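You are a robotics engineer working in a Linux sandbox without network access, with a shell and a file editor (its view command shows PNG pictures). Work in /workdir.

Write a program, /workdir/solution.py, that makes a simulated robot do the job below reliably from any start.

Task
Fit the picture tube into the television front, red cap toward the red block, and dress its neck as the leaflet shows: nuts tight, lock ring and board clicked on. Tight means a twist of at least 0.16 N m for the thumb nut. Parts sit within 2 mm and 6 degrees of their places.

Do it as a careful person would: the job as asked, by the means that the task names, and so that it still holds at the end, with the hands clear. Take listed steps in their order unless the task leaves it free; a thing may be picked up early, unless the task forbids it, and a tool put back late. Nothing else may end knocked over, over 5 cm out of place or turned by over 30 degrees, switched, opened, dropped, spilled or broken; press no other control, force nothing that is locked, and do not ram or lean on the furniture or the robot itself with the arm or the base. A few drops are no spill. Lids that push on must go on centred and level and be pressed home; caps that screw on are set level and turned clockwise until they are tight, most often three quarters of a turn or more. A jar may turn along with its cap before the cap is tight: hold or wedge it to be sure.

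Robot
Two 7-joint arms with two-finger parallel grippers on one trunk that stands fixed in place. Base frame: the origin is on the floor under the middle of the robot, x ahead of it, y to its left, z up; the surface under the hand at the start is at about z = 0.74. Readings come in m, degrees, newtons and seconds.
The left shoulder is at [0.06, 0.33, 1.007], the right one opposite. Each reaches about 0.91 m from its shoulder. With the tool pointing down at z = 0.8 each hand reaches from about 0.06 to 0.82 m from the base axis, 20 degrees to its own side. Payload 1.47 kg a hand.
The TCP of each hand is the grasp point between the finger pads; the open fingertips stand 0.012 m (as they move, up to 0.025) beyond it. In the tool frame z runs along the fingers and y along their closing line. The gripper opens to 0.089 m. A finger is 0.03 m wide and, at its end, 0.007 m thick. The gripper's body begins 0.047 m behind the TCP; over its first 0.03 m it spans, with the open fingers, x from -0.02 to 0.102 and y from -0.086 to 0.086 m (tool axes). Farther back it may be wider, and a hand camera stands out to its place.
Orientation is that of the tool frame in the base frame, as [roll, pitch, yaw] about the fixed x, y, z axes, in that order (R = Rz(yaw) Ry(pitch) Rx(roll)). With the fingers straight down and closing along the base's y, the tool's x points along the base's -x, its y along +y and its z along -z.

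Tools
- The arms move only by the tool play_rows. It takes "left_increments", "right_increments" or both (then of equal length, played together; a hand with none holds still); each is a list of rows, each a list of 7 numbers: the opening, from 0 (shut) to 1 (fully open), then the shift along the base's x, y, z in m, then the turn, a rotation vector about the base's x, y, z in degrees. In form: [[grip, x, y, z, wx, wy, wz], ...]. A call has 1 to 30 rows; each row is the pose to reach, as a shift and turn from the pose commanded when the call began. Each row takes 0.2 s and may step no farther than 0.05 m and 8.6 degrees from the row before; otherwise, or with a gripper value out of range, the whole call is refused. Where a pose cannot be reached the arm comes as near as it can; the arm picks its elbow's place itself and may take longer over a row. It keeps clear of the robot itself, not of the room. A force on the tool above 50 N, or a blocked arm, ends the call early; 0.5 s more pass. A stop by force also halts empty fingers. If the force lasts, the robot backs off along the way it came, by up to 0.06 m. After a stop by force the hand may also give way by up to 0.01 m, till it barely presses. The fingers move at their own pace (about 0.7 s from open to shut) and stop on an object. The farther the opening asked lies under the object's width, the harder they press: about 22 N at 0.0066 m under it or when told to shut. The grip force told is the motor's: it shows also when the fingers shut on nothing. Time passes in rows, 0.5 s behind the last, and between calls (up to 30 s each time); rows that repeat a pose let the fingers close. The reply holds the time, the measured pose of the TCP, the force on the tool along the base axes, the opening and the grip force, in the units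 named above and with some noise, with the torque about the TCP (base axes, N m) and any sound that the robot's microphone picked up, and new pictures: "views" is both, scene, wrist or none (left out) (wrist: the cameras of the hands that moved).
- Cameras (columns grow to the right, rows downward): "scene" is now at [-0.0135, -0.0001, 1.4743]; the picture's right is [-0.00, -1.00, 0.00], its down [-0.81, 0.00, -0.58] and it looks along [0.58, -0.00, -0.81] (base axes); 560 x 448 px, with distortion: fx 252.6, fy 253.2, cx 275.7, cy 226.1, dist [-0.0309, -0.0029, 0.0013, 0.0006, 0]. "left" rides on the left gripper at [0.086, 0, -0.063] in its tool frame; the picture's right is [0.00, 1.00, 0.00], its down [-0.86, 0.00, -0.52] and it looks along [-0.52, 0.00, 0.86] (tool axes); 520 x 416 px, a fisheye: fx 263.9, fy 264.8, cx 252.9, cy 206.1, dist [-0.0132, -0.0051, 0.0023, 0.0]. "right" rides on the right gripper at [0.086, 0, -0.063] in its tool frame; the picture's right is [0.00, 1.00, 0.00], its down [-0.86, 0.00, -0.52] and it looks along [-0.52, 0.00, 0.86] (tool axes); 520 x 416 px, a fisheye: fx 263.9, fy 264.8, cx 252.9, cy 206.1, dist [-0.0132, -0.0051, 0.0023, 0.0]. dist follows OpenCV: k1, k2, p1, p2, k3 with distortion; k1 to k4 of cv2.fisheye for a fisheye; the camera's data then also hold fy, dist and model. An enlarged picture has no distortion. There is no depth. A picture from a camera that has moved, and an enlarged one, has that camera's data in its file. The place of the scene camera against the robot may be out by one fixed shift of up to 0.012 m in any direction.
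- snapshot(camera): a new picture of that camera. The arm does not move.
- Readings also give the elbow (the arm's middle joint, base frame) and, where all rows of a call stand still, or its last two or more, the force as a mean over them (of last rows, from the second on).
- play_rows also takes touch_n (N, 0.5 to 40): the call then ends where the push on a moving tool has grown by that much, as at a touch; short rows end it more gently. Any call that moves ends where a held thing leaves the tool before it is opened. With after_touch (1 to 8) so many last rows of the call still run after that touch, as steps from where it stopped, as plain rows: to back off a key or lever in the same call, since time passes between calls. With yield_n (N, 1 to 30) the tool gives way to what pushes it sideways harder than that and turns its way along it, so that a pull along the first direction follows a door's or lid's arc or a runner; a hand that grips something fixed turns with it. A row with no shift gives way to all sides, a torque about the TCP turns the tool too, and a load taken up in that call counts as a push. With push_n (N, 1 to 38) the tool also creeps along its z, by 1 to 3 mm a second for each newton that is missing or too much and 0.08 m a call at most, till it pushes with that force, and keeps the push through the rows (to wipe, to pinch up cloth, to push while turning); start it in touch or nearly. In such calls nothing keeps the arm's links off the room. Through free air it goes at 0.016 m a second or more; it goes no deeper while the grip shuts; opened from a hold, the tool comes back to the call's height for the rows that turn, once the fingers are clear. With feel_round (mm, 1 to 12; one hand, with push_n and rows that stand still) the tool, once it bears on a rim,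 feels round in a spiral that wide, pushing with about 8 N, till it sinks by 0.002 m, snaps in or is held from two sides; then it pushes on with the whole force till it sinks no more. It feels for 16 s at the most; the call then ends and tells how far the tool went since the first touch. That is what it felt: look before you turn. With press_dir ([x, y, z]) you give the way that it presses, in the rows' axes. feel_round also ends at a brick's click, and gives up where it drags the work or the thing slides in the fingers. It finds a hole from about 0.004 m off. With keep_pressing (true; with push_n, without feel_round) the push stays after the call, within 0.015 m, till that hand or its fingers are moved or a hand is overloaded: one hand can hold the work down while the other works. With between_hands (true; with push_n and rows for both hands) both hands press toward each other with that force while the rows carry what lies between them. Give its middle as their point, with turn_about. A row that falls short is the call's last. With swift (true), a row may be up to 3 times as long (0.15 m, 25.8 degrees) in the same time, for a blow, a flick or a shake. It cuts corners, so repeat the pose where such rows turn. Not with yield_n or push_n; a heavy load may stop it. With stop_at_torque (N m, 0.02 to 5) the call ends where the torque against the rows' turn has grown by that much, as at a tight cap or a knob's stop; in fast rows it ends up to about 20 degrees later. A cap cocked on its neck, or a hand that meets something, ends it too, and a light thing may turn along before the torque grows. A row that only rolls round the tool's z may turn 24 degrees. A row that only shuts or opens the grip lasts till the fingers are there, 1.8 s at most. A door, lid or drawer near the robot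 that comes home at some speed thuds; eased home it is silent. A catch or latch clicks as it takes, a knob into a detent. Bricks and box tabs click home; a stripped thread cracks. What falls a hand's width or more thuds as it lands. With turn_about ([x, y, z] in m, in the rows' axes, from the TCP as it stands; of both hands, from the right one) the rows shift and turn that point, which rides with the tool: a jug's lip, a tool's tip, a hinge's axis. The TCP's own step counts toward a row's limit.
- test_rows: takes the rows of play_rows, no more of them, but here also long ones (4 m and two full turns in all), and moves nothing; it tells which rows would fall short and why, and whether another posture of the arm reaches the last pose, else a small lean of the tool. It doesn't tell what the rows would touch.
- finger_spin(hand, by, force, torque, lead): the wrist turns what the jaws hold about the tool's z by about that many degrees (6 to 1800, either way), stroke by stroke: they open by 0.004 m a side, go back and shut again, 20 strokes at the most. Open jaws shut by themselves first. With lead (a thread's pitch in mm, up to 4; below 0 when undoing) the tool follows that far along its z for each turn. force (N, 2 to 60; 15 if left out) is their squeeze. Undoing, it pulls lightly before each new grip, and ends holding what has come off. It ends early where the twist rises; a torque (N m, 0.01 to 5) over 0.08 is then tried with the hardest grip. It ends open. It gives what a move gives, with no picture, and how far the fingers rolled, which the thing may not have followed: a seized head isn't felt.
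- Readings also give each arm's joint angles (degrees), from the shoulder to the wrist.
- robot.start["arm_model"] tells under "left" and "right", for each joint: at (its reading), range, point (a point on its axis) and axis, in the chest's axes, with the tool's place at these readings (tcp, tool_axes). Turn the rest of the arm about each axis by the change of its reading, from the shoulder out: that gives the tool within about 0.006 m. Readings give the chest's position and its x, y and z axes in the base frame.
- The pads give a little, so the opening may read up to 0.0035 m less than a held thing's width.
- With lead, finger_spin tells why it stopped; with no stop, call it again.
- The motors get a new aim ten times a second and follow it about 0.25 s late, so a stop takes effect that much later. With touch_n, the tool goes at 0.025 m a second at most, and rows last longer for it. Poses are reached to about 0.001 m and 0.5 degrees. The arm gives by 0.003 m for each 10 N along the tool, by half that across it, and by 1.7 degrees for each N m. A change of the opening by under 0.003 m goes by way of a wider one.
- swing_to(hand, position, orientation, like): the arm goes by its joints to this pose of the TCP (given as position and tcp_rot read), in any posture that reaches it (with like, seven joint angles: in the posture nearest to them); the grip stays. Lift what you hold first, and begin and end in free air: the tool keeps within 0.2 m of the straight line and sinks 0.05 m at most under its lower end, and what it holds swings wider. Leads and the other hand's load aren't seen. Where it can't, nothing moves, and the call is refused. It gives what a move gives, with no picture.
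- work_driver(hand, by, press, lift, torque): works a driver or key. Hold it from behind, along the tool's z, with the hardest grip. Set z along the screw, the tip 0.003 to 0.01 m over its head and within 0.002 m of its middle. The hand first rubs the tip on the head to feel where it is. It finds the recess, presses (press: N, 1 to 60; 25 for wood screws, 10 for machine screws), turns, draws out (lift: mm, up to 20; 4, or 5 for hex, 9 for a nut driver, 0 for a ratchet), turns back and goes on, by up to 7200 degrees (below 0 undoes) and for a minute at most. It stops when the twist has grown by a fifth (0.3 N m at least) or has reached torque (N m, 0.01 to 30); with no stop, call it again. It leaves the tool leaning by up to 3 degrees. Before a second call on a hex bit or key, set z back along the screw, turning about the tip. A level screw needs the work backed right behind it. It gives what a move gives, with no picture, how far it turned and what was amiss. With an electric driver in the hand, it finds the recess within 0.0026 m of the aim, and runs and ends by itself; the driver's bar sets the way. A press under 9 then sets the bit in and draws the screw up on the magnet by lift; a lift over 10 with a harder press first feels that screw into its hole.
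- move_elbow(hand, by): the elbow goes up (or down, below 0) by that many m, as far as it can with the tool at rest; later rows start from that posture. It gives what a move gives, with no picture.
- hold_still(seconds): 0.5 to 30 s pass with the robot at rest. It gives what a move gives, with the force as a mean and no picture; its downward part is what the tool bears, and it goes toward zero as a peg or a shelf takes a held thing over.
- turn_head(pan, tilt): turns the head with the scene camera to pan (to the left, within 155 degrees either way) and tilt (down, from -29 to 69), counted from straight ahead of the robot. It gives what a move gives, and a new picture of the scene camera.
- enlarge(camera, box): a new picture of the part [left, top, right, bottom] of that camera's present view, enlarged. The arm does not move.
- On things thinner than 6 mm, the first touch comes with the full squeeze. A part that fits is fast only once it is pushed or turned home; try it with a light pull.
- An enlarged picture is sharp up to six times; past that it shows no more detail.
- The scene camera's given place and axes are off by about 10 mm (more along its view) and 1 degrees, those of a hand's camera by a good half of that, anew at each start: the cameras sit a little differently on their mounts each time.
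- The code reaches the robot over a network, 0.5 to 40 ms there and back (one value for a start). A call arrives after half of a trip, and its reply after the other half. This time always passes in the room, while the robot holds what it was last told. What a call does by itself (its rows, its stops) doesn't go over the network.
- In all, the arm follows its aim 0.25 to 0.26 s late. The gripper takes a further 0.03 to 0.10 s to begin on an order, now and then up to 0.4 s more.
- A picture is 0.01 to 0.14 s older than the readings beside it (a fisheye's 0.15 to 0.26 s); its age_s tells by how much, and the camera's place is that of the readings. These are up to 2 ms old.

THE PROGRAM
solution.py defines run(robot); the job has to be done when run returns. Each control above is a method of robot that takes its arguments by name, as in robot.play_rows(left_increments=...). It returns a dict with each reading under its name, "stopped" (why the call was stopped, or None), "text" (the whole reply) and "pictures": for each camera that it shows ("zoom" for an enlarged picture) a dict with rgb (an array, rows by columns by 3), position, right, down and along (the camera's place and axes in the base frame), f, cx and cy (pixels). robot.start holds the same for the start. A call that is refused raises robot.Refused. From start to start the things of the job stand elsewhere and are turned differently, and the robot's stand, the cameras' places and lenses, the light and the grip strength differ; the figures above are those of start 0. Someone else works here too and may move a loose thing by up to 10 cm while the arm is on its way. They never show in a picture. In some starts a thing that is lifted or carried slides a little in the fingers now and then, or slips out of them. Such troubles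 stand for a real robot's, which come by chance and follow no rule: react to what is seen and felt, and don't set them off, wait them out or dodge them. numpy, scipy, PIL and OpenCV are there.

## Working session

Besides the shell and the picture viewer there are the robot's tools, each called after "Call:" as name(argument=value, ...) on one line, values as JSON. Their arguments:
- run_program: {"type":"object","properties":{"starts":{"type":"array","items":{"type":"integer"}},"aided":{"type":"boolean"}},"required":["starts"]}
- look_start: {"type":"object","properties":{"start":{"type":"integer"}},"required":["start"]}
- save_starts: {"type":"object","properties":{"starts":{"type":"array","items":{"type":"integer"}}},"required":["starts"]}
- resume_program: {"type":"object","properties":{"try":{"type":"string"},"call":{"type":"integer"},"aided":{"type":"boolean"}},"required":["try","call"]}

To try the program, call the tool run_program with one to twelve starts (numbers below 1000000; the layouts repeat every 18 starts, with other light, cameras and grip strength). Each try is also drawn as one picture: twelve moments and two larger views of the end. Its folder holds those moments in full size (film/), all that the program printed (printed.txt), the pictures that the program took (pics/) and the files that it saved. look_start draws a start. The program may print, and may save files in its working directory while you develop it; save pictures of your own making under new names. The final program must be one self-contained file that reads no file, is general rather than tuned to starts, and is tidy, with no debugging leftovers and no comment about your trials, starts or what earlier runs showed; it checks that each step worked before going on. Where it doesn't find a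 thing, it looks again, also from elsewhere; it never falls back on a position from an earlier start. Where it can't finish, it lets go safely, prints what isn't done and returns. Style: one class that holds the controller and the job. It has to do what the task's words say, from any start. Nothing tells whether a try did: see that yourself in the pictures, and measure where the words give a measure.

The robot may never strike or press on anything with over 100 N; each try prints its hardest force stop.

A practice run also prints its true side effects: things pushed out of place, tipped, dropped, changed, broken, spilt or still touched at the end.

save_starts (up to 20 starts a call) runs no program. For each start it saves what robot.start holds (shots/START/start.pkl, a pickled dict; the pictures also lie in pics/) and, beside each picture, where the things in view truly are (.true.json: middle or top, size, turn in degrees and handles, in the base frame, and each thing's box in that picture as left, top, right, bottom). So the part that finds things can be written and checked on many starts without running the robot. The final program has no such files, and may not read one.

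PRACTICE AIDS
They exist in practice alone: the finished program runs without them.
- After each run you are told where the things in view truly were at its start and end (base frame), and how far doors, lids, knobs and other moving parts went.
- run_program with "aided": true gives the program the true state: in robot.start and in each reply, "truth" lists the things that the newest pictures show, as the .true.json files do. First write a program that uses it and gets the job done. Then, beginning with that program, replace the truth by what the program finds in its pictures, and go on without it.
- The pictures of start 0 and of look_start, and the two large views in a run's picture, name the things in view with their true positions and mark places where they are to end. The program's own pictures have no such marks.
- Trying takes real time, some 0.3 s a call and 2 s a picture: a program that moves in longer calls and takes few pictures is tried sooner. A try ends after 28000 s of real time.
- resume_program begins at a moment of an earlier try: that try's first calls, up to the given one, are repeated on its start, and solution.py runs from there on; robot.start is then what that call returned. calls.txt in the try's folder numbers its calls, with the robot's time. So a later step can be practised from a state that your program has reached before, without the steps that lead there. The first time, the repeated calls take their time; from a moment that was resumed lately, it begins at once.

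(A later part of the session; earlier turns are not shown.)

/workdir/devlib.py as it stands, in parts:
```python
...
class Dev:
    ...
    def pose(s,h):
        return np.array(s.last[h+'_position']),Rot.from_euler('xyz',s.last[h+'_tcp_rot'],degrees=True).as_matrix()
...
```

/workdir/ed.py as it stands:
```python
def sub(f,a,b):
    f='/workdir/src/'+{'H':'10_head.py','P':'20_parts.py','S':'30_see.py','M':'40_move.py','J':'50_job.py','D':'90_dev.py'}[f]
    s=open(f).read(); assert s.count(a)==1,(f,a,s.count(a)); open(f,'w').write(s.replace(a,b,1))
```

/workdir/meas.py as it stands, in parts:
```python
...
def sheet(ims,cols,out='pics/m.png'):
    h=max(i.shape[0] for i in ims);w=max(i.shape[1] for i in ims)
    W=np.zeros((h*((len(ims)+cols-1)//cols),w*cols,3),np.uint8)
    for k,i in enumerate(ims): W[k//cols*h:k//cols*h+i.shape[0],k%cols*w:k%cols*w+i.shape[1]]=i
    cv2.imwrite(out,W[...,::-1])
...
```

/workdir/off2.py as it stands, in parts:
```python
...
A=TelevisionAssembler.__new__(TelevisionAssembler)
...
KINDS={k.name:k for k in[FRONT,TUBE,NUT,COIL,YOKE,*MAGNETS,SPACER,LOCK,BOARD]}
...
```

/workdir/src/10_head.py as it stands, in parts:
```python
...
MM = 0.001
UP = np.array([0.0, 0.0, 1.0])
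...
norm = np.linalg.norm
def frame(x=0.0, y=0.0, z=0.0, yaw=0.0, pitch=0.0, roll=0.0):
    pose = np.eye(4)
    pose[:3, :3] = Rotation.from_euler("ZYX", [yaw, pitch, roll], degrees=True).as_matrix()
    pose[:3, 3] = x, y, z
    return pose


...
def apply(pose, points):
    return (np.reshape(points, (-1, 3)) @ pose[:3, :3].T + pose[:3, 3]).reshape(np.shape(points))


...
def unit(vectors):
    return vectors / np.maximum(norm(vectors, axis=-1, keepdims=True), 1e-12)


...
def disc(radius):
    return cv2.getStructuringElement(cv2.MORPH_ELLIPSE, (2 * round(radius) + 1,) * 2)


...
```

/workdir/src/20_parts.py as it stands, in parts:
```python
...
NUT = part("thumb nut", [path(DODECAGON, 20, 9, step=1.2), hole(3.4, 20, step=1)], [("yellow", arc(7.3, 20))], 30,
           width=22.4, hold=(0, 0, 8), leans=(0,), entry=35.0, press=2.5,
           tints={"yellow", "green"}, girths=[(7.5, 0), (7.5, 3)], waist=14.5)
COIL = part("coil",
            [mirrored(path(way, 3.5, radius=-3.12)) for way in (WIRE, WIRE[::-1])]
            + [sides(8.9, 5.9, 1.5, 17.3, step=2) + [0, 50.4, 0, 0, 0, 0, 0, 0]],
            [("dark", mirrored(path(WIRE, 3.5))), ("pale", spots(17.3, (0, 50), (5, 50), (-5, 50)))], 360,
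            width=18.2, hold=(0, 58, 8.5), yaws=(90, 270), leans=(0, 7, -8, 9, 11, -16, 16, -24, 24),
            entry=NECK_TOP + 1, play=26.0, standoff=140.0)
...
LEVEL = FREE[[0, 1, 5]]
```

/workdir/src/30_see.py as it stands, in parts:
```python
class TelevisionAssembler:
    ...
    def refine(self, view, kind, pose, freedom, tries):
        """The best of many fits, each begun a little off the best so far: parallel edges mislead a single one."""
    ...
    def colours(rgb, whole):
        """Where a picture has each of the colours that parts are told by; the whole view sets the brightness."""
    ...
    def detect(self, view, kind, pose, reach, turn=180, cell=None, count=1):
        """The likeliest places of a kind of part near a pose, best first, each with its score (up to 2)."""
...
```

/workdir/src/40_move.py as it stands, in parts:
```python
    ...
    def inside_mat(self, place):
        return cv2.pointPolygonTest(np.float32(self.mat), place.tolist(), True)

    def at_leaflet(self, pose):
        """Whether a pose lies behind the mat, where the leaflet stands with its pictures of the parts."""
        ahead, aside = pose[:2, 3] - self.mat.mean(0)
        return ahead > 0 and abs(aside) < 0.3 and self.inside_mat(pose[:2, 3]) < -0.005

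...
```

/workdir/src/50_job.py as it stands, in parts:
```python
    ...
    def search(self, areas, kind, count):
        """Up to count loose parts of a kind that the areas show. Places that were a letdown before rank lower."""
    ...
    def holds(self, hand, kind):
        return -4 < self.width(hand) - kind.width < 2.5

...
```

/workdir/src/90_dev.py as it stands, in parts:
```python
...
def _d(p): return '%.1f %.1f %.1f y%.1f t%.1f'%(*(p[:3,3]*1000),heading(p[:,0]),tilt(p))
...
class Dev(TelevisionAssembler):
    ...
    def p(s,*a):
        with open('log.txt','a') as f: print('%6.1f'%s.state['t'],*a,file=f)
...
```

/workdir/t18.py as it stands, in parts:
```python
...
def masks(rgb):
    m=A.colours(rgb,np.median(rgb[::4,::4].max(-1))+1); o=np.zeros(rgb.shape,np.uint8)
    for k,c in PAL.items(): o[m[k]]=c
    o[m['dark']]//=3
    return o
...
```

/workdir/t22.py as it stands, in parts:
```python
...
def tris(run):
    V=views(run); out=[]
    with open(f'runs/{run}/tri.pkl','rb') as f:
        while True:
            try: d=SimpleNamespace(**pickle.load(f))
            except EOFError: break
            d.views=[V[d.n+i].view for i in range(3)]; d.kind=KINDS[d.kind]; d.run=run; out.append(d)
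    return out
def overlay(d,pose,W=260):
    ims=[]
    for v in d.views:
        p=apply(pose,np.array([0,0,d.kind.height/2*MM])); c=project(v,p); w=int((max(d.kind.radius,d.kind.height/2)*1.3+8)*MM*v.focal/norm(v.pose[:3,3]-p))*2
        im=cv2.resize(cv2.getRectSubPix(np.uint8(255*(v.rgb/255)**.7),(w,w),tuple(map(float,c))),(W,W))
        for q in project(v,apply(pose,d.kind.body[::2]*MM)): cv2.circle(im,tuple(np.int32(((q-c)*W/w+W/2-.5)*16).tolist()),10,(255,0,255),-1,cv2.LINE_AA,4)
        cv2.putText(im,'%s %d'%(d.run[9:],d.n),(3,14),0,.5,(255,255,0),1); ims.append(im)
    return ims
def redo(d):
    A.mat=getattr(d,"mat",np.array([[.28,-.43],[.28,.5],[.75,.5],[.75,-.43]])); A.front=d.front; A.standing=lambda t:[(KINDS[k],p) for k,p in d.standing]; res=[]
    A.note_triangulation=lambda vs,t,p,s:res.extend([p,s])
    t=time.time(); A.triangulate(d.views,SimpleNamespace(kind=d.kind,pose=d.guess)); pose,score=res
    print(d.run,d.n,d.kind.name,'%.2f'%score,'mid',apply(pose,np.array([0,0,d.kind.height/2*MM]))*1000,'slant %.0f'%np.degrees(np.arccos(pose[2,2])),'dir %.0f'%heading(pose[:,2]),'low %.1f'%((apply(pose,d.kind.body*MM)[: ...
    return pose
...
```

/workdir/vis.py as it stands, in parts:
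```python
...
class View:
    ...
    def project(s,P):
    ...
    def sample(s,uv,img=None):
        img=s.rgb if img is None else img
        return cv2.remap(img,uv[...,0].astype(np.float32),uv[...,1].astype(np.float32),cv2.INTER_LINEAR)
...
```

```bash
cd /workdir && python - <<'E'
from ed import sub
sub('S','''        scale = MM * view.focal / norm(thing.pose[:3, 3] - view.pose[:3, 3])
        tone = cv2.GaussianBlur(np.log(view.rgb.mean(-1) + 20), (0, 0), 0.7 * scale)
        plain = np.uint8(masks["grey"] & (np.hypot(*np.gradient(tone)) * scale < 0.04))
        stencil[cv2.morphologyEx(plain, cv2.MORPH_OPEN, disc(13 * scale)) > 0] = -1
''','')
sub('S','''        stencil[[0, -1]] = stencil[:, [0, -1]] = -0.5
''','''        scale = MM * view.focal / norm(thing.pose[:3, 3] - view.pose[:3, 3])
        tone = cv2.GaussianBlur(np.log(view.rgb.mean(-1) + 20), (0, 0), 0.7 * scale)
        plain = masks["grey"] & (np.hypot(*np.gradient(tone)) * scale < 0.04)
        from_table = depth(depth(plain) < 13 * scale) / scale - 13
        stencil[(stencil > 0) & (from_table < np.where(own, 0, 25))] = -1
        stencil[[0, -1]] = stencil[:, [0, -1]] = -0.5
''')
sub('H','''def nudged(pose, change):''','''def depth(mask):
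    """How many pixels each place lies inside a mask."""
    return cv2.distanceTransform(np.uint8(mask), cv2.DIST_L2, 5)


def nudged(pose, change):''')
sub('S','''        coloured = np.mean([sample(stencil, project(view, outline)) > 0.85 for stencil, view in zip(stencils, views)])
''','''        coloured = np.mean([sample(stencil * self.colours(view.rgb, view.rgb)[kind.paint[0][0]], project(view, outline))
                            for stencil, view in zip(stencils, views)])
        self.note_coloured(coloured)
''')
sub('M','''    def at_leaflet(self, pose):
        """Whether a pose lies behind the mat, where the leaflet stands with its pictures of the parts."""
        ahead, aside = pose[:2, 3] - self.mat.mean(0)
        return ahead > 0 and abs(aside) < 0.3 and self.inside_mat(pose[:2, 3]) < -0.005
''','''    def out_of_bounds(self, pose):
        """Whether a pose lies before the mat, where the table ends, or behind it at the leaflet with its pictures."""
        ahead, aside = pose[:2, 3] - self.mat.mean(0)
        return (pose[0, 3] < self.mat[:, 0].min() - 0.01
                or ahead > 0 and abs(aside) < 0.3 and self.inside_mat(pose[:2, 3]) < -0.005)
''')
sub('J','if not self.at_leaflet(pose):','if not self.out_of_bounds(pose):')
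sub('J','if pose is None or self.at_leaflet(pose):','if pose is None or self.out_of_bounds(pose @ frame(z=kind.height / 2 * MM)):')
sub('J','''        for _ in range(6):
            if self.holds(hand, kind) and gap''','''        for attempt in range(6):
            if self.holds(hand, kind) and gap''')
sub('J','''            dodge = dodge / 2 + (2.0 if kind is COIL else 0.6) * unit(np.array(self.state[f"{hand}_force"][:2]))
''','''            # The next attempt gives way to a push from the side; without one, each goes to another side.
            push = self.state[f"{hand}_force"][:2] + 1.5 * frame(yaw=144 * attempt)[:2, 0]
            dodge = dodge / 2 + (2.0 if kind is COIL else 0.8) * unit(push)
''')
sub('D','''    def note_neck(s,o)''','''    def note_coloured(s,c): s.p('    coloured %.2f'%c)
    def note_neck(s,o)''')
E
grep -n "depth" src/*.py | cut -c1-150
cat > t30.py <<'E'
from t22 import *
import io,contextlib,re
col=[0]
A.note_coloured=lambda c:col.__setitem__(0,c)
for a in sys.argv[1:]:
    run,*ns=a.split(':')
    old={l.split('TRI#')[1].split()[0]:l for l in open(f'runs/{run}/log.txt') if 'TRI#' in l}
    for d in tris(run):
        if ns and str(d.n) not in ns[0].split(','): continue
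        b=io.StringIO()
        with contextlib.redirect_stdout(b): p=redo(d)
        m=np.array([0,0,d.kind.height/2*MM]); dd=norm(apply(p,m)-apply(d.pose,m))*1000; a=np.degrees(np.arccos(np.clip(p[:3,2]@d.pose[:3,2],-1,1)))
        s=b.getvalue().split(' mid')[0]; o=re.search(r' (-?\d\.\d\d) ',old[str(d.n)]).group(1)
        print(s,'old',o,'d %.1f a %.0f sl %.0f col %.2f'%(dd,a,np.degrees(np.arccos(p[2,2])),col[0]),'OUT'*A.out_of_bounds(p@frame(*m)) if 1 else '',flush=True)
E
sed -i 's/.OUT.\*A.out_of_bounds(p@frame(\*m)) if 1 else ../"OUT" if A.out_of_bounds(p@frame(*m)) else ""/' t30.py
ls -la runs/*/views.pkl | awk '{print $5, $9}' | tail -22 | tr '\n' ' '
(python t30.py 031_start9 > /tmp/a.txt 2>&1 &); python t30.py 031_start14 030_start98:38,47,59,62,65,83,86 029_start81 029_start83 029_start86 > /tmp/b.txt 2>&1; sleep 30; cat /tmp/a.txt /tmp/b.txt | cut -c5-
```

```text
src/10_head.py:98:    A row holds a point, the tangent, the depth of the wall under the point, and the radius of a round rod.
src/10_head.py:164:def depth(mask):
src/30_see.py:311:        from_table = depth(depth(plain) < 13 * scale) / scale - 13
src/40_move.py:262:            for aside, depth in product((0, -4, 4, -8, 8), (8, 5, 3, 1)):
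src/40_move.py:263:                tool = stand @ frame(aside * MM, 0, (depth - finger_length(width)) * MM)
5024652 runs/024_start0/views.pkl 7778719 runs/024_start17/views.pkl 5139676 runs/026_start73/views.pkl 6004058 runs/026_start74/views.pkl 5034595 runs/026_start77/views.pkl 5041500 runs/026_start78/views.pkl 8547661 runs/027_start5/views.pkl 3887640 runs/027_start6/views.pkl 3221324 runs/028_start2/views.pkl 2905940 runs/028_start5/views.pkl 5136097 runs/029_start81/views.pkl 5501044 runs/029_start83/views.pkl 4753409 runs/029_start86/views.pkl 4680619 runs/029_start89/views.pkl 4863466 runs/030_start100/views.pkl 4733285 runs/030_start90/views.pkl 5091165 runs/030_start93/views.pkl 4650046 runs/030_start94/views.pkl 4436399 runs/030_start97/views.pkl 6715249 runs/030_start98/views.pkl 5658107 runs/031_start14/views.pkl 6152849 runs/031_start9/views.pkl start9 25 thumb nut 0.73 old 0.95 d 1.0 a 31 sl 156 col 0.64 
start9 28 thumb nut 0.94 old 0.94 d 0.5 a 1 sl 70 col 0.49 
start9 31 thumb nut 0.96 old 0.96 d 0.3 a 7 sl 2 col 0.50 
start9 41 yoke 0.66 old 0.69 d 53.4 a 31 sl 93 col 0.00 OUT
start9 44 yoke 0.88 old 0.87 d 7.6 a 6 sl 97 col 0.00 OUT
start9 47 yoke 0.72 old 0.73 d 2.8 a 9 sl 102 col 0.00 OUT
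start9 50 yoke 0.82 old 0.83 d 10.5 a 75 sl 69 col 0.00 OUT
start9 53 yoke 0.76 old 0.73 d 34.4 a 133 sl 95 col 0.00 OUT
start9 56 yoke 0.76 old 0.77 d 13.2 a 136 sl 112 col 0.00 OUT
start9 59 yoke 0.98 old 0.98 d 0.6 a 1 sl 4 col 0.05 
start9 67 purple ring -0.13 old -0.16 d 24.3 a 0 sl 78 col 0.00 
start9 74 purple ring 0.69 old 0.92 d 1.1 a 5 sl 1 col 0.44 
start9 78 purple ring 0.59 old 0.59 d 0.2 a 0 sl 67 col 0.41 
start9 81 purple ring 0.98 old 0.99 d 0.1 a 0 sl 0 col 0.45 
start9 91 lock ring 0.54 old 0.55 d 4.9 a 97 sl 89 col 0.56 
start9 94 lock ring 0.60 old 0.60 d 0.1 a 2 sl 87 col 0.47 
start9 97 lock ring 0.64 old 0.64 d 2.3 a 77 sl 96 col 0.56 
start9 100 lock ring 0.30 old 0.67 d 93.2 a 121 sl 77 col -0.06 
start9 103 lock ring 0.33 old 0.83 d 25.5 a 85 sl 114 col 0.20 OUT
start9 106 lock ring 0.44 old 0.88 d 5.5 a 2 sl 73 col 0.51 OUT
start9 109 lock ring 0.98 old 0.98 d 0.4 a 176 sl 2 col 0.91 
start9 112 lock ring 0.97 old 0.97 d 1.2 a 4 sl 85 col 0.87 
start9 115 lock ring 0.97 old 0.97 d 0.2 a 1 sl 175 col 0.83 
start9 118 lock ring 0.97 old 0.97 d 0.4 a 179 sl 93 col 0.81 
start9 121 lock ring 0.99 old 0.99 d 0.2 a 0 sl 0 col 0.78 
start14 24 thumb nut 0.78 old 0.95 d 0.8 a 8 sl 149 col 0.62 
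start14 27 thumb nut 0.86 old 0.92 d 0.9 a 5 sl 86 col 0.52 
start14 30 thumb nut 0.88 old 0.95 d 7.4 a 179 sl 173 col 0.63 
start14 39 yoke -0.26 old -0.43 d 64.4 a 82 sl 67 col 0.08 
start14 42 yoke 0.99 old 0.99 d 0.4 a 2 sl 21 col 0.09 
start14 45 yoke 0.99 old 0.99 d 0.7 a 2 sl 1 col 0.00 
start14 53 purple ring -0.19 old -0.17 d 122.1 a 33 sl 76 col 0.00 
start14 64 purple ring 0.94 old 0.96 d 0.1 a 1 sl 12 col 0.50 
start14 67 purple ring 0.87 old 0.95 d 0.4 a 2 sl 9 col 0.47 
start14 70 purple ring 0.91 old 0.97 d 0.0 a 1 sl 10 col 0.49 
start14 73 purple ring 0.90 old 0.96 d 0.5 a 2 sl 8 col 0.51 
start14 76 purple ring 0.96 old 0.96 d 0.1 a 1 sl 0 col 0.49 
start14 94 lock ring 0.93 old 0.93 d 0.3 a 1 sl 3 col 0.83 
start98 38 yoke 0.99 old 0.99 d 3.6 a 136 sl 7 col 0.06 
start98 47 yoke 0.97 old 1.00 d 18.2 a 90 sl 1 col 0.06 
start98 59 yoke 0.99 old 1.00 d 8.9 a 142 sl 3 col 0.06 
start98 62 yoke 0.91 old 0.91 d 1.0 a 1 sl 100 col 0.21 
start98 65 yoke 0.98 old 0.98 d 0.6 a 1 sl 102 col 0.21 
start98 83 purple ring 0.97 old 0.97 d 0.3 a 1 sl 17 col 0.59 
start98 86 purple ring 0.96 old 0.96 d 0.2 a 1 sl 2 col 0.57 
start81 73 lock ring 0.90 old 0.90 d 0.3 a 1 sl 0 col 0.76 
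start83 24 thumb nut 0.84 old 0.83 d 0.6 a 8 sl 4 col 0.41 
start86 40 yoke 0.99 old 1.00 d 6.9 a 1 sl 0 col 0.02 
```

```bash
cd /workdir && python - <<'E'
from ed import sub
sub('S','''        plain = masks["grey"] & (np.hypot(*np.gradient(tone)) * scale < 0.04)
        from_table = depth(depth(plain) < 13 * scale) / scale - 13
        stencil[(stencil > 0) & (from_table < np.where(own, 0, 25))] = -1
''','''        plain = np.uint8(masks["grey"] & (np.hypot(*np.gradient(tone)) * scale < 0.04))
        stencil[own & (cv2.morphologyEx(plain, cv2.MORPH_OPEN, disc(13 * scale)) > 0)] = -1
''')
sub('H','''def depth(mask):
    """How many pixels each place lies inside a mask."""
    return cv2.distanceTransform(np.uint8(mask), cv2.DIST_L2, 5)


''','')
sub('S','''        outline = apply(pose, kind.body[None] * MM)
        coloured = np.mean([sample(stencil * self.colours(view.rgb, view.rgb)[kind.paint[0][0]], project(view, outline))
                            for stencil, view in zip(stencils, views)])
''','''        colour, patch = kind.paint[0]
        patch = apply(pose, patch[None, :, :3] * MM)
        coloured = np.mean([sample(stencil * self.colours(view.rgb, view.rgb)[colour], project(view, patch))
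                            for stencil, view in zip(stencils, views)])
''')
E
(python t30.py 031_start9:25,28,31,44,59,74,78,91,100,103,106,109,112,115,118,121 > /tmp/a.txt 2>&1 &); python t30.py 031_start14:24,27,30,42,45,64,67,94 030_start98:38,47,59,62,65 029_start83 029_start86 > /tmp/b.txt 2>&1; sleep 10; cat /tmp/a.txt /tmp/b.txt | cut -c5-
```

```text
start9 25 thumb nut 0.94 old 0.95 d 2.0 a 62 sl 154 col 0.58 
start9 28 thumb nut 0.94 old 0.94 d 0.3 a 1 sl 70 col 0.64 
start9 31 thumb nut 0.96 old 0.96 d 0.1 a 2 sl 4 col 1.00 
start9 44 yoke 0.88 old 0.87 d 4.8 a 6 sl 101 col 0.00 OUT
start9 59 yoke 0.98 old 0.98 d 0.8 a 1 sl 6 col 0.24 
start9 74 purple ring 0.92 old 0.92 d 0.5 a 5 sl 2 col 1.00 
start9 78 purple ring 0.59 old 0.59 d 0.2 a 0 sl 67 col 0.71 
start9 91 lock ring 0.72 old 0.55 d 150.4 a 68 sl 124 col 0.29 
start9 100 lock ring 0.68 old 0.67 d 7.9 a 7 sl 127 col 0.04 OUT
start9 103 lock ring 0.83 old 0.83 d 3.0 a 7 sl 76 col 0.36 OUT
start9 106 lock ring 0.88 old 0.88 d 2.1 a 2 sl 76 col 0.51 OUT
start9 109 lock ring 0.97 old 0.98 d 1.8 a 170 sl 7 col 1.00 
start9 112 lock ring 0.97 old 0.97 d 2.0 a 4 sl 86 col 1.00 
start9 115 lock ring 0.97 old 0.97 d 0.3 a 4 sl 174 col 1.00 
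start9 118 lock ring 0.97 old 0.97 d 0.6 a 178 sl 92 col 0.94 
start9 121 lock ring 0.99 old 0.99 d 0.3 a 0 sl 0 col 1.00 
start14 24 thumb nut 0.95 old 0.95 d 2.1 a 53 sl 150 col 0.58 
start14 27 thumb nut 0.92 old 0.92 d 0.4 a 1 sl 92 col 0.58 
start14 30 thumb nut 0.94 old 0.95 d 0.6 a 8 sl 4 col 1.00 
start14 42 yoke 0.99 old 0.99 d 0.9 a 3 sl 23 col 0.17 
start14 45 yoke 0.99 old 0.99 d 0.6 a 2 sl 1 col 0.17 
start14 64 purple ring 0.96 old 0.96 d 0.2 a 1 sl 12 col 1.00 
start14 67 purple ring 0.95 old 0.95 d 0.0 a 1 sl 11 col 1.00 
start14 94 lock ring 0.93 old 0.93 d 0.6 a 3 sl 2 col 1.00 
start98 38 yoke 0.99 old 0.99 d 2.8 a 138 sl 8 col 0.40 
start98 47 yoke 0.97 old 1.00 d 18.1 a 88 sl 2 col 0.33 
start98 59 yoke 0.99 old 1.00 d 9.3 a 137 sl 3 col 0.40 
start98 62 yoke 0.91 old 0.91 d 2.1 a 2 sl 101 col 0.54 
start98 65 yoke 0.98 old 0.98 d 0.6 a 1 sl 102 col 0.49 
start83 24 thumb nut 0.84 old 0.83 d 0.6 a 8 sl 4 col 0.89 
start86 40 yoke 0.99 old 1.00 d 6.7 a 2 sl 0 col 0.29 
```

```bash
cd /workdir && cat > t32.py <<'E'
from t22 import *
d=[d for d in tris('031_start9') if d.n==25][0]
A.front=d.front; A.standing=lambda t:[(KINDS[k],p) for k,p in d.standing]; A.mat=d.mat
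ims=[]
for z in (0.740,):
  for v in d.views:
    p,s=A.refine(v,NUT,A.detect(v,NUT,frame(.3097,.5009,z),9,15)[0][0],LEVEL,12); print(z,_d(p),s)
ims+=overlay(d,p,260)
st=[A.stencil(v,SimpleNamespace(kind=d.kind,pose=d.guess)) for v in d.views]
for q in (p,d.pose):
  for step in (5,1.8,0.7,0.25):
    sc=[]
    for v,s in zip(d.views,st):
        scale=MM*v.focal/norm(q[:3,3]-v.pose[:3,3])
        m=cv2.GaussianBlur(cv2.dilate(s,disc((0.5*step+0.5)*scale)),(0,0),0.4*step*scale)
        sc.append(sample(m,project(v,apply(q,NUT.body[None]*MM))).mean())
    print(step,np.array(sc),'%.2f'%scale, 'prior %.3f'%(1.5*norm(apply(q,.01*UP)-apply(d.guess,.01*UP))))
for v,s in zip(d.views,st): v.rgb=np.dstack([s]*3)*127+128
sheet(ims+overlay(d,p,260),6)
E
python t32.py
```

```text
Traceback (most recent call last):
  File "/workdir/t32.py", line 7, in <module>
    p,s=A.refine(v,NUT,A.detect(v,NUT,frame(.3097,.5009,z),9,15)[0][0],LEVEL,12); print(z,_d(p),s)
                                                                                          ^^
NameError: name '_d' is not defined. Did you mean: 'd'?
```

View /workdir/pics/m.png

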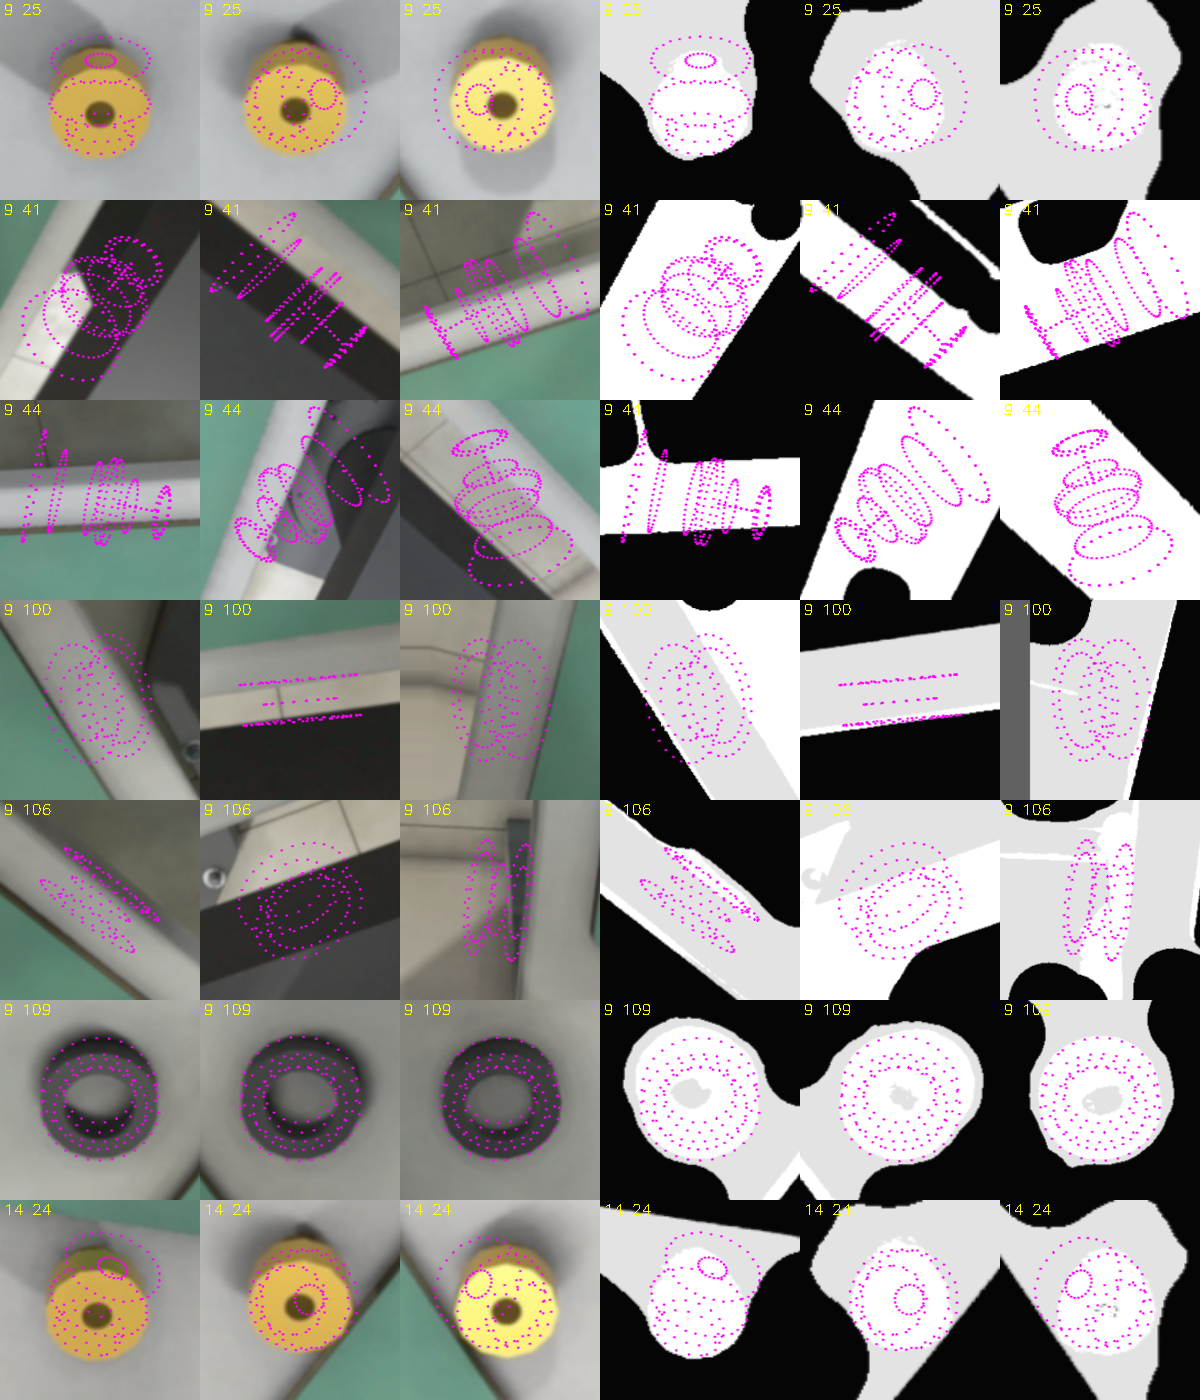

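```bash
cd /workdir && ls && wc -l src/* && cat build.sh && cat ed.py && cat lg.sh
```

```text
__pycache__
build.sh
cal1.py
cal2.py
cal3.py
coil_truth.pkl
corr3_left.npy
corr3_right.npy
devlib.py
e.py
ed.py
l10.pkl
lg.sh
m015.py
meas.py
meas2.py
meas3.py
montage.py
off.py
off2.py
pick.py
pics
runs
shots
solution.py
src
src_018b
src_020
src_021
src_024
src_030
start0
t1.py
t10.py
t11.py
t12.py
t13.py
t14.py
t15.py
t16.py
t17.py
t18.py
t19.py
t2.py
t20.py
t21.py
t22.py
t23.py
t24.py
t25.py
t26.py
t27.py
t28.py
t29.py
t3.py
t30.py
t31.py
t32.py
t4.py
t5.py
t6.py
t7.py
t8.py
t9.py
tune.py
tune2.py
tune3.py
view.py
vis.py
x1.py
x2.py
x3.py
x4.py
x5.py
x6.py
x7.py
  179 src/10_head.py
  117 src/20_parts.py
  362 src/30_see.py
  272 src/40_move.py
  523 src/50_job.py
   70 src/90_dev.py
 1523 total
#!/bin/sh
cd /workdir && cat src/10_head.py src/20_parts.py src/30_see.py src/40_move.py src/50_job.py src/90_dev.py $1 > solution.py && python -m py_compile solution.py
def sub(f,a,b):
    f='/workdir/src/'+{'H':'10_head.py','P':'20_parts.py','S':'30_see.py','M':'40_move.py','J':'50_job.py','D':'90_dev.py'}[f]
    s=open(f).read(); assert s.count(a)==1,(f,a,s.count(a)); open(f,'w').write(s.replace(a,b,1))
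#!/bin/sh
# short log: lg.sh run
grep -v "search\|television front sc" runs/$1/log.txt | sed -e 's/ kept / k/; s/ free / f/; s/ @ .*//' | cut -c1-${2:-170}
```

```bash
cd /workdir && cat src/10_head.py src/20_parts.py
```

```text
"""Assembles the television: tube, thumb nuts, coil, yoke, rings, lock ring and board.

Poses are 4x4 matrices in the base frame, in metres. Shapes are given in millimetres, in a frame at the
foot of each part: x along the long side of the television, -y toward the red block, z up.
"""
from contextlib import suppress
from functools import cache
from itertools import chain, islice, pairwise, product
from types import SimpleNamespace

import cv2
import numpy as np
from scipy.spatial.transform import Rotation

MM = 0.001
UP = np.array([0.0, 0.0, 1.0])
FLIP = np.diag([1.0, -1.0, -1.0, 1.0])
CORNERS = ((1, 1), (-1, -1), (-1, 1), (1, -1))
inv = np.linalg.inv
norm = np.linalg.norm


def frame(x=0.0, y=0.0, z=0.0, yaw=0.0, pitch=0.0, roll=0.0):
    pose = np.eye(4)
    pose[:3, :3] = Rotation.from_euler("ZYX", [yaw, pitch, roll], degrees=True).as_matrix()
    pose[:3, 3] = x, y, z
    return pose


def shifted(pose, x=0.0, y=0.0, z=0.0):
    pose = pose.copy()
    pose[:3, 3] += x, y, z
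    return pose


def apply(pose, points):
    return (np.reshape(points, (-1, 3)) @ pose[:3, :3].T + pose[:3, 3]).reshape(np.shape(points))


def wrap(angle):
    return (angle + 180.0) % 360.0 - 180.0


def heading(vector):
    return np.degrees(np.arctan2(vector[1], vector[0]))


def tilt(pose):
    return np.degrees(np.arccos(min(1.0, abs(pose[2, 2]))))


def turn_vector(pose):
    return Rotation.from_matrix(pose[:3, :3]).as_rotvec(degrees=True)


def gap(pose, other):
    """How far two poses are apart, in mm and in degrees."""
    return norm(pose[:3, 3] - other[:3, 3]) / MM, norm(turn_vector(pose @ inv(other)))


def between(start, goal, step=40.0, turn=8.0, spin=None):
    """Poses from start to goal, at most step (mm) and turn (degrees) apart, easing in and out.

    spin is the turn about the vertical, where it is not to go the shortest way.
    """
    if spin is None:
        spin = wrap(heading(goal[:, 0]) - heading(start[:, 0]))
    slant = turn_vector(inv(frame(yaw=spin) @ start) @ goal)
    count = int(np.ceil(max(gap(start, goal)[0] / step, (abs(spin) + norm(slant)) / turn, 0.01)))
    shares = np.cumsum([0.5] + [1.0] * (count - 1) + [0.5]) / count
    poses = []
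    for share in shares:
        pose = frame(yaw=spin * share) @ start
        pose[:3, :3] = pose[:3, :3] @ Rotation.from_rotvec(slant * share, degrees=True).as_matrix()
        pose[:3, 3] = start[:3, 3] + share * (goal[:3, 3] - start[:3, 3])
        poses.append(pose)
    return poses


def finger_length(opening):
    """How far (mm) the fingertips stand beyond the TCP; they swing on an arc."""
    return np.sqrt(55 ** 2 - (opening / 2 - 9) ** 2) - 30.7


def camera_pose(picture):
    pose = frame(*picture["position"])
    pose[:3, :3] = Rotation.from_matrix(np.transpose([picture[axis] for axis in ("right", "down", "along")])).as_matrix()
    return pose


def unit(vectors):
    return vectors / np.maximum(norm(vectors, axis=-1, keepdims=True), 1e-12)


def line(start, end, top, bottom=None, radius=0.0, step=4.0):
    """Samples of a straight edge that has the material on its left.

    A row holds a point, the tangent, the depth of the wall under the point, and the radius of a round rod.
    """
    start, end = np.array(start, float), np.array(end, float)
    count = max(1, round(norm(end - start) / step))
    rows = np.zeros((count, 8))
    rows[:, :2] = start + (end - start) * ((np.arange(count) + 0.5) / count)[:, None]
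    rows[:, 2:] = top, *unit(end - start), 0.0, 0.0 if bottom is None else top - bottom, radius
    return rows


def arc(radius, top, bottom=None, centre=(0, 0), span=(0, 360), step=3.0):
    """Samples of a round edge; a span that runs backward makes it the edge of a hole."""
    count = max(6, round(radius * np.radians(abs(span[1] - span[0])) / step))
    angles = np.radians(span[0] + (span[1] - span[0]) * (np.arange(count) + 0.5) / count)
    way = np.sign(span[1] - span[0])
    rows = np.zeros((count, 8))
    rows[:, :2] = centre + radius * np.c_[np.cos(angles), np.sin(angles)]
    rows[:, 3:5] = way * np.c_[-np.sin(angles), np.cos(angles)]
    rows[:, 2], rows[:, 6] = top, 0.0 if bottom is None else top - bottom
    return rows


def hole(radius, top, bottom=None, centre=(0, 0), step=3.0):
    return arc(radius, top, bottom, centre, (360, 0), step)


def sides(half_x, half_y, corner, top, bottom=None, inward=False, step=4.0):
    """The four straight sides of a rectangle, without its corners."""
    x, y = half_x - corner, half_y - corner
    ends = [((-x, -half_y), (x, -half_y)), ((half_x, -y), (half_x, y)),
            ((x, half_y), (-x, half_y)), ((-half_x, y), (-half_x, -y))]
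    return np.vstack([line(*(pair[::-1] if inward else pair), top, bottom, step=step) for pair in ends])


def shank(radius, bottom, top):
    """The two outlines of an upright cylinder."""
    return np.array([[0, 0, z, 0, 0, 1, 0, side * radius] for z in np.arange(bottom, top, 3.0) for side in (1, -1)])


def mirrored(rows):
    """A quarter of a shape, repeated in all four quadrants."""
    return np.vstack([rows * [x, y, 1, y, x, 1, 1, 1] for x, y in CORNERS])


def path(corners, top, bottom=None, radius=0.0, step=4.0):
    return np.vstack([line(a, b, top, bottom, radius, step) for a, b in zip(corners, corners[1:])])


def spots(top, *places):
    return np.array([[x, y, top, 1, 0, 0, 0, 0] for x, y in places], float)


def project(view, points):
    local = apply(inv(view.pose), points)
    return view.centre + view.focal * local[..., :2] / np.maximum(local[..., 2:], MM)


def sample(image, pixels):
    pixels = pixels.astype(np.float32)
    return cv2.remap(image, pixels[..., 0], pixels[..., 1], cv2.INTER_LINEAR, borderMode=cv2.BORDER_REPLICATE)


def disc(radius):
    return cv2.getStructuringElement(cv2.MORPH_ELLIPSE, (2 * round(radius) + 1,) * 2)


def nudged(pose, change):
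    """The pose after a shift (mm) and a turn (degrees) about its own origin, both along the base axes."""
    pose = shifted(pose, *change[:3] * MM)
    pose[:3, :3] = Rotation.from_rotvec(change[3:6], degrees=True).as_matrix() @ pose[:3, :3]
    return pose


def solve(errors, axes, rounds=5):
    """Robust least squares: the change that makes the errors small, made up of axes of the size to be expected."""
    amount = np.zeros(len(axes))
    for _ in range(rounds):
        error = errors(amount @ axes)
        slopes = np.array([errors(amount @ axes + 1e-3 * axis) - error for axis in axes]) / 1e-3
        weighted = slopes / (1 + error ** 2)
        amount -= np.linalg.solve(weighted @ slopes.T + np.eye(len(axes)), weighted @ error + amount)
    return amount @ axes


def part(name, edges, paint, symmetry, solids=(), girths=(), **handling):
    """A kind of part.

    edges, paint (coloured patches) and solids (radius and top of what hides edges) tell how it looks;
    symmetry is the turn that maps its outline on itself, 0 if it is round. Of the handling, width is where
    the fingers hold it, hold the place of the fingertips, yaws and leans the ways the hand may stand, fits
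    the turn between equally good seats, entry the height over the front from which it is lowered, press
    the force that seats it, rest the height at which it waits over the mat, drop how far over its seat it is
    let go, play how far aside it may come down, and standoff the room under the fingers when it is looked at.
    A part that can topple also has tints (all its colours), girths (radius and height of the circles that
    complete its body) and waist (the height at which it is gripped when it lies askew).
    """
    edges = np.vstack(edges)
    body = np.vstack([edges, edges - edges[:, 6:7] * np.eye(8)[2]] + [arc(*girth, step=1.5) for girth in girths])[:, :3]
    radius = norm(edges[:, :2], axis=1).max()
    usual = dict(yaws=range(0, 360, 30), leans=(0, -8, 8), fits=symmetry or 30, entry=NECK_TOP, press=4.0,
                 rest=0.0, drop=0.0, play=0.0, standoff=25.0, snaps=False, bright=False, tints=set(),
                 reaches=(max(1.5, radius / 35), 1.5, 1.0, 0.6, 0.4))
    height = max([edges[:, 2].max()] + [top for _, top in solids])
    return SimpleNamespace(name=name, edges=edges, paint=paint, symmetry=symmetry, solids=solids, body=body,
                           radius=radius, height=height, **usual | handling)


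def magnet(colour):
    tab = np.vstack([line((27.3, 0), (27.3, 3.2), 3, 0, step=1.6), line((27, 3.5), (21, 3.5), 3, 0, step=1.6)])
    return part(f"{colour} ring",
                [mirrored(tab), mirrored(arc(20.45, 3, 0, span=(13, 90), step=2)), hole(14.6, 3, 0, step=2)],
                [(colour, arc(17.5, 3)), (colour, spots(3, (24, 0), (-24, 0)))], 180,
                width=40.9, hold=(0, 0, -2.5), yaws=(0, 180), rest=8.0, drop=5.5, tints={colour}, waist=1.5)


def on_neck(kind, height):
    """A kind of part as it looks at that height on the neck, which hides some of it."""
    if kind.entry < NECK_TOP or kind is BOARD:
        return kind
    neck = [(11, NECK_TOP - 10 - height)] + [(14, SLEEVE_TOP - height)] * (kind.rest > 0)
    return SimpleNamespace(**vars(kind) | {"solids": [*kind.solids, *neck]})


NECK_TOP = 189.0
STUDS = [(82.0 * x, 66.0 * y) for x, y in CORNERS]
RIM_EDGES = [sides(105, 87.5, 16, 14.2, 0), sides(101, 83.5, 12, 14.2, 3.2, inward=True)]
WINDOW = sides(56, 43, 14, 3.1, 0, inward=True)
BLOCK = ("red", line((-26, -73), (26, -73), 14))
WIRE = [(10, -47.9), (19, -47.9), (42.1, -46), (58.2, -33.2), (60.5, -14), (60.5, 0)]
DODECAGON = [(11.5 * np.cos(a), 11.5 * np.sin(a)) for a in np.radians(np.arange(15, 376, 30))]
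TRACES = np.vstack([line(a, b, 14, step=1.5) for a, b in [
    ((5, -19.8), (-20, -19.8)), ((8.5, -25.3), (17.5, -16)), ((17.7, -15), (17.7, -2)), ((20.3, -14), (20.3, 1)),
    ((6, 20), (6, 14)), ((9.9, 14), (9.9, 20)), ((11, 20), (11, 14)), ((15, 14), (15, 20)), ((-16.6, 8), (-16.6, 0))]])

RIM = part("television front", RIM_EDGES, [BLOCK, ("pale", sides(103, 85.5, 16, 14))], 360,
           solids=[(13, NECK_TOP), (30, 70), (52, 36)], bright=True)
FRONT = part("television front",
             [*RIM_EDGES, WINDOW] + [arc(7.9, 24.2, centre=stud) for stud in STUDS],
             [BLOCK, ("pale", sides(80, 55, 10, 3, step=10))], 360, tints={"black"})
SILHOUETTE = part("television front", [RIM_EDGES[0], WINDOW], [], 360,
                  reaches=(16, 12, 8, 5, 3))
TUBE = part("picture tube",
            [mirrored(np.vstack([hole(4.05, 22.8, 20.6, STUDS[0], 2), arc(9.4, 22.8, 20.6, STUDS[0], (-60, 140), 2),
                                 line((66.3, 43), (78.3, 52.7), 22.8, 20.6), line((72.3, 68.5), (56.3, 55.6), 22.8, 20.6),
                                 line((64, 0), (64, 16), 30.3), line((24, 51.55), (0, 51.55), 30.3),
                                 line((54.9, 16), (54.9, 0), 30.3), line((0, 42.4), (24, 42.4), 30.3)])),
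             shank(11.15, 100, 172)],
            [("red", spots(52, (0, -37), (4, -37), (-4, -37))), ("dark", sides(46, 34, 16, 36, step=8))], 360,
            solids=[(6, 185), (11, 178), (22, 90), (36, 60)],
            width=22.4, hold=(0, 0, 133), leans=(0,), entry=24.0, press=8.0)
NUT = part("thumb nut", [path(DODECAGON, 20, 9, step=1.2), hole(3.4, 20, step=1)], [("yellow", arc(7.3, 20))], 30,
           width=22.4, hold=(0, 0, 8), leans=(0,), entry=35.0, press=2.5,
           tints={"yellow", "green"}, girths=[(7.5, 0), (7.5, 3)], waist=14.5)
COIL = part("coil",
            [mirrored(path(way, 3.5, radius=-3.12)) for way in (WIRE, WIRE[::-1])]
            + [sides(8.9, 5.9, 1.5, 17.3, step=2) + [0, 50.4, 0, 0, 0, 0, 0, 0]],
            [("dark", mirrored(path(WIRE, 3.5))), ("pale", spots(17.3, (0, 50), (5, 50), (-5, 50)))], 360,
            width=18.2, hold=(0, 58, 8.5), yaws=(90, 270), leans=(0, 7, -8, 9, 11, -16, 16, -24, 24),
            entry=NECK_TOP + 1, play=26.0, standoff=140.0)
YOKE = part("yoke", [arc(14.15, 67.1, step=2), hole(11.6, 68, step=2), arc(22.45, 40, 37, step=2),
                     shank(14.25, 44, 66), arc(28.2, 0.3)],
            [("copper", arc(26, 7)), ("pale", arc(18.5, 40))], 0, solids=[(13.8, 67), (22, 37)],
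            width=28.5, hold=(0, 0, 48), leans=(0, -8, -14), press=7.0,
            tints={"copper", "red", "yellow", "grey", "black"}, girths=[(21, 12), (19, 30), (14.2, 50)], waist=59.0)
YOKE_ON_SIDE = part("yoke", [path([(-34, -30), (-22, -23), (5, -22), (5, -15), (34, -15), (34, 15), (5, 15), (5, 22),
                                   (-22, 23), (-34, 30)], 24)],
                    [("pale", spots(24, *product((14, 21, 28), (-8, 0, 8)))),
                     ("copper", spots(24, *product((-30, -24), (-16, -8, 0, 8, 16))))], 360)
MAGNETS = [magnet(colour) for colour in ("purple", "red", "blue")]
SPACER = part("spacer", [arc(19.48, 3, 0, step=2), hole(14.6, 3, 0, step=2)], [("yellow", arc(17, 3))], 0,
              width=38.9, hold=(0, 0, -2.5), rest=8.0, drop=4.0, tints={"yellow", "green"}, waist=1.5)
PEG = part("peg", [arc(17, 8, 0), arc(9, 8)], [], 0, tints={"black"})
LOCK = part("lock ring", [arc(18.75, 12.9, 0, step=2), hole(11.6, 12.9, 6, step=2)], [("dark", arc(15.2, 13))], 0,
            width=38.0, hold=(0, 0, 3.5), press=12.0, snaps=True, tints={"black"}, girths=[(14.6, 0)], waist=6.5)
BOARD = part("board", [sides(26, 26, 3, 14, 12.4, step=2), sides(12, 12, 2, 27, step=2)],
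             [("green", sides(21, 21, 0, 14)), ("pale", sides(8, 8, 0, 27))], 90, solids=[(14, 26)],
             width=26.1, hold=(0, 0, 17), yaws=range(0, 360, 90), fits=360, press=16.0, snaps=True)

# The leaflet: each part with the place of its foot in the front's frame.
STEPS = ([(TUBE, (0, 0, 4))] + [(NUT, (*stud, 32)) for stud in STUDS] + [(COIL, (0, 0, 34)), (YOKE, (0, 0, 78))]
         + [(MAGNETS[layer // 2], (0, 0, 118 + 3 * layer)) for layer in range(6)]
         + [(SPACER, (0, 0, 136)), (LOCK, (0, 0, 140)), (BOARD, (0, 0, 180))])
SLEEVE_TOP = 145.0
FREE_RUN = 2120.0  # degrees that a thumb nut turns with hardly any twist
HOVER = 10.0
STEEP = 27.0  # degrees of lean from which the wrist comes down among the things

HANDS = {"left": 1, "right": -1}
FULL_OPENING = 89.0
TABLE = 0.74
MAT = 7.0
WORKSPACE = ((0.18, 0.9), (-0.66, 0.72))
HUES = {"mat": (-0.55, -0.22), "red": (1.3, -0.05), "blue": (-0.6, 0.75), "purple": (0.55, 0.85),
        "yellow": (0.22, -1.3), "green": (-0.45, -0.95), "grey": (0.03, -0.05), "copper": (0.85, -1.0)}
# Twist, lean and roll of the hand in degrees, and how far it stands aside in mm.
CALIBRATION_VIEWS = ((0, -22, 0, 0), (-100, 0, 0, 45), (0, 0, 20, 0), (100, 0, 0, -45), (20, 0, -20, 0))
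# The ways a pose may change in a fit: each row is a shift (mm) and a turn (degrees) of the size to be expected.
FREE = np.diag([20, 20, 10, 10, 10, 20.0])
LEVEL = FREE[[0, 1, 5]]
```

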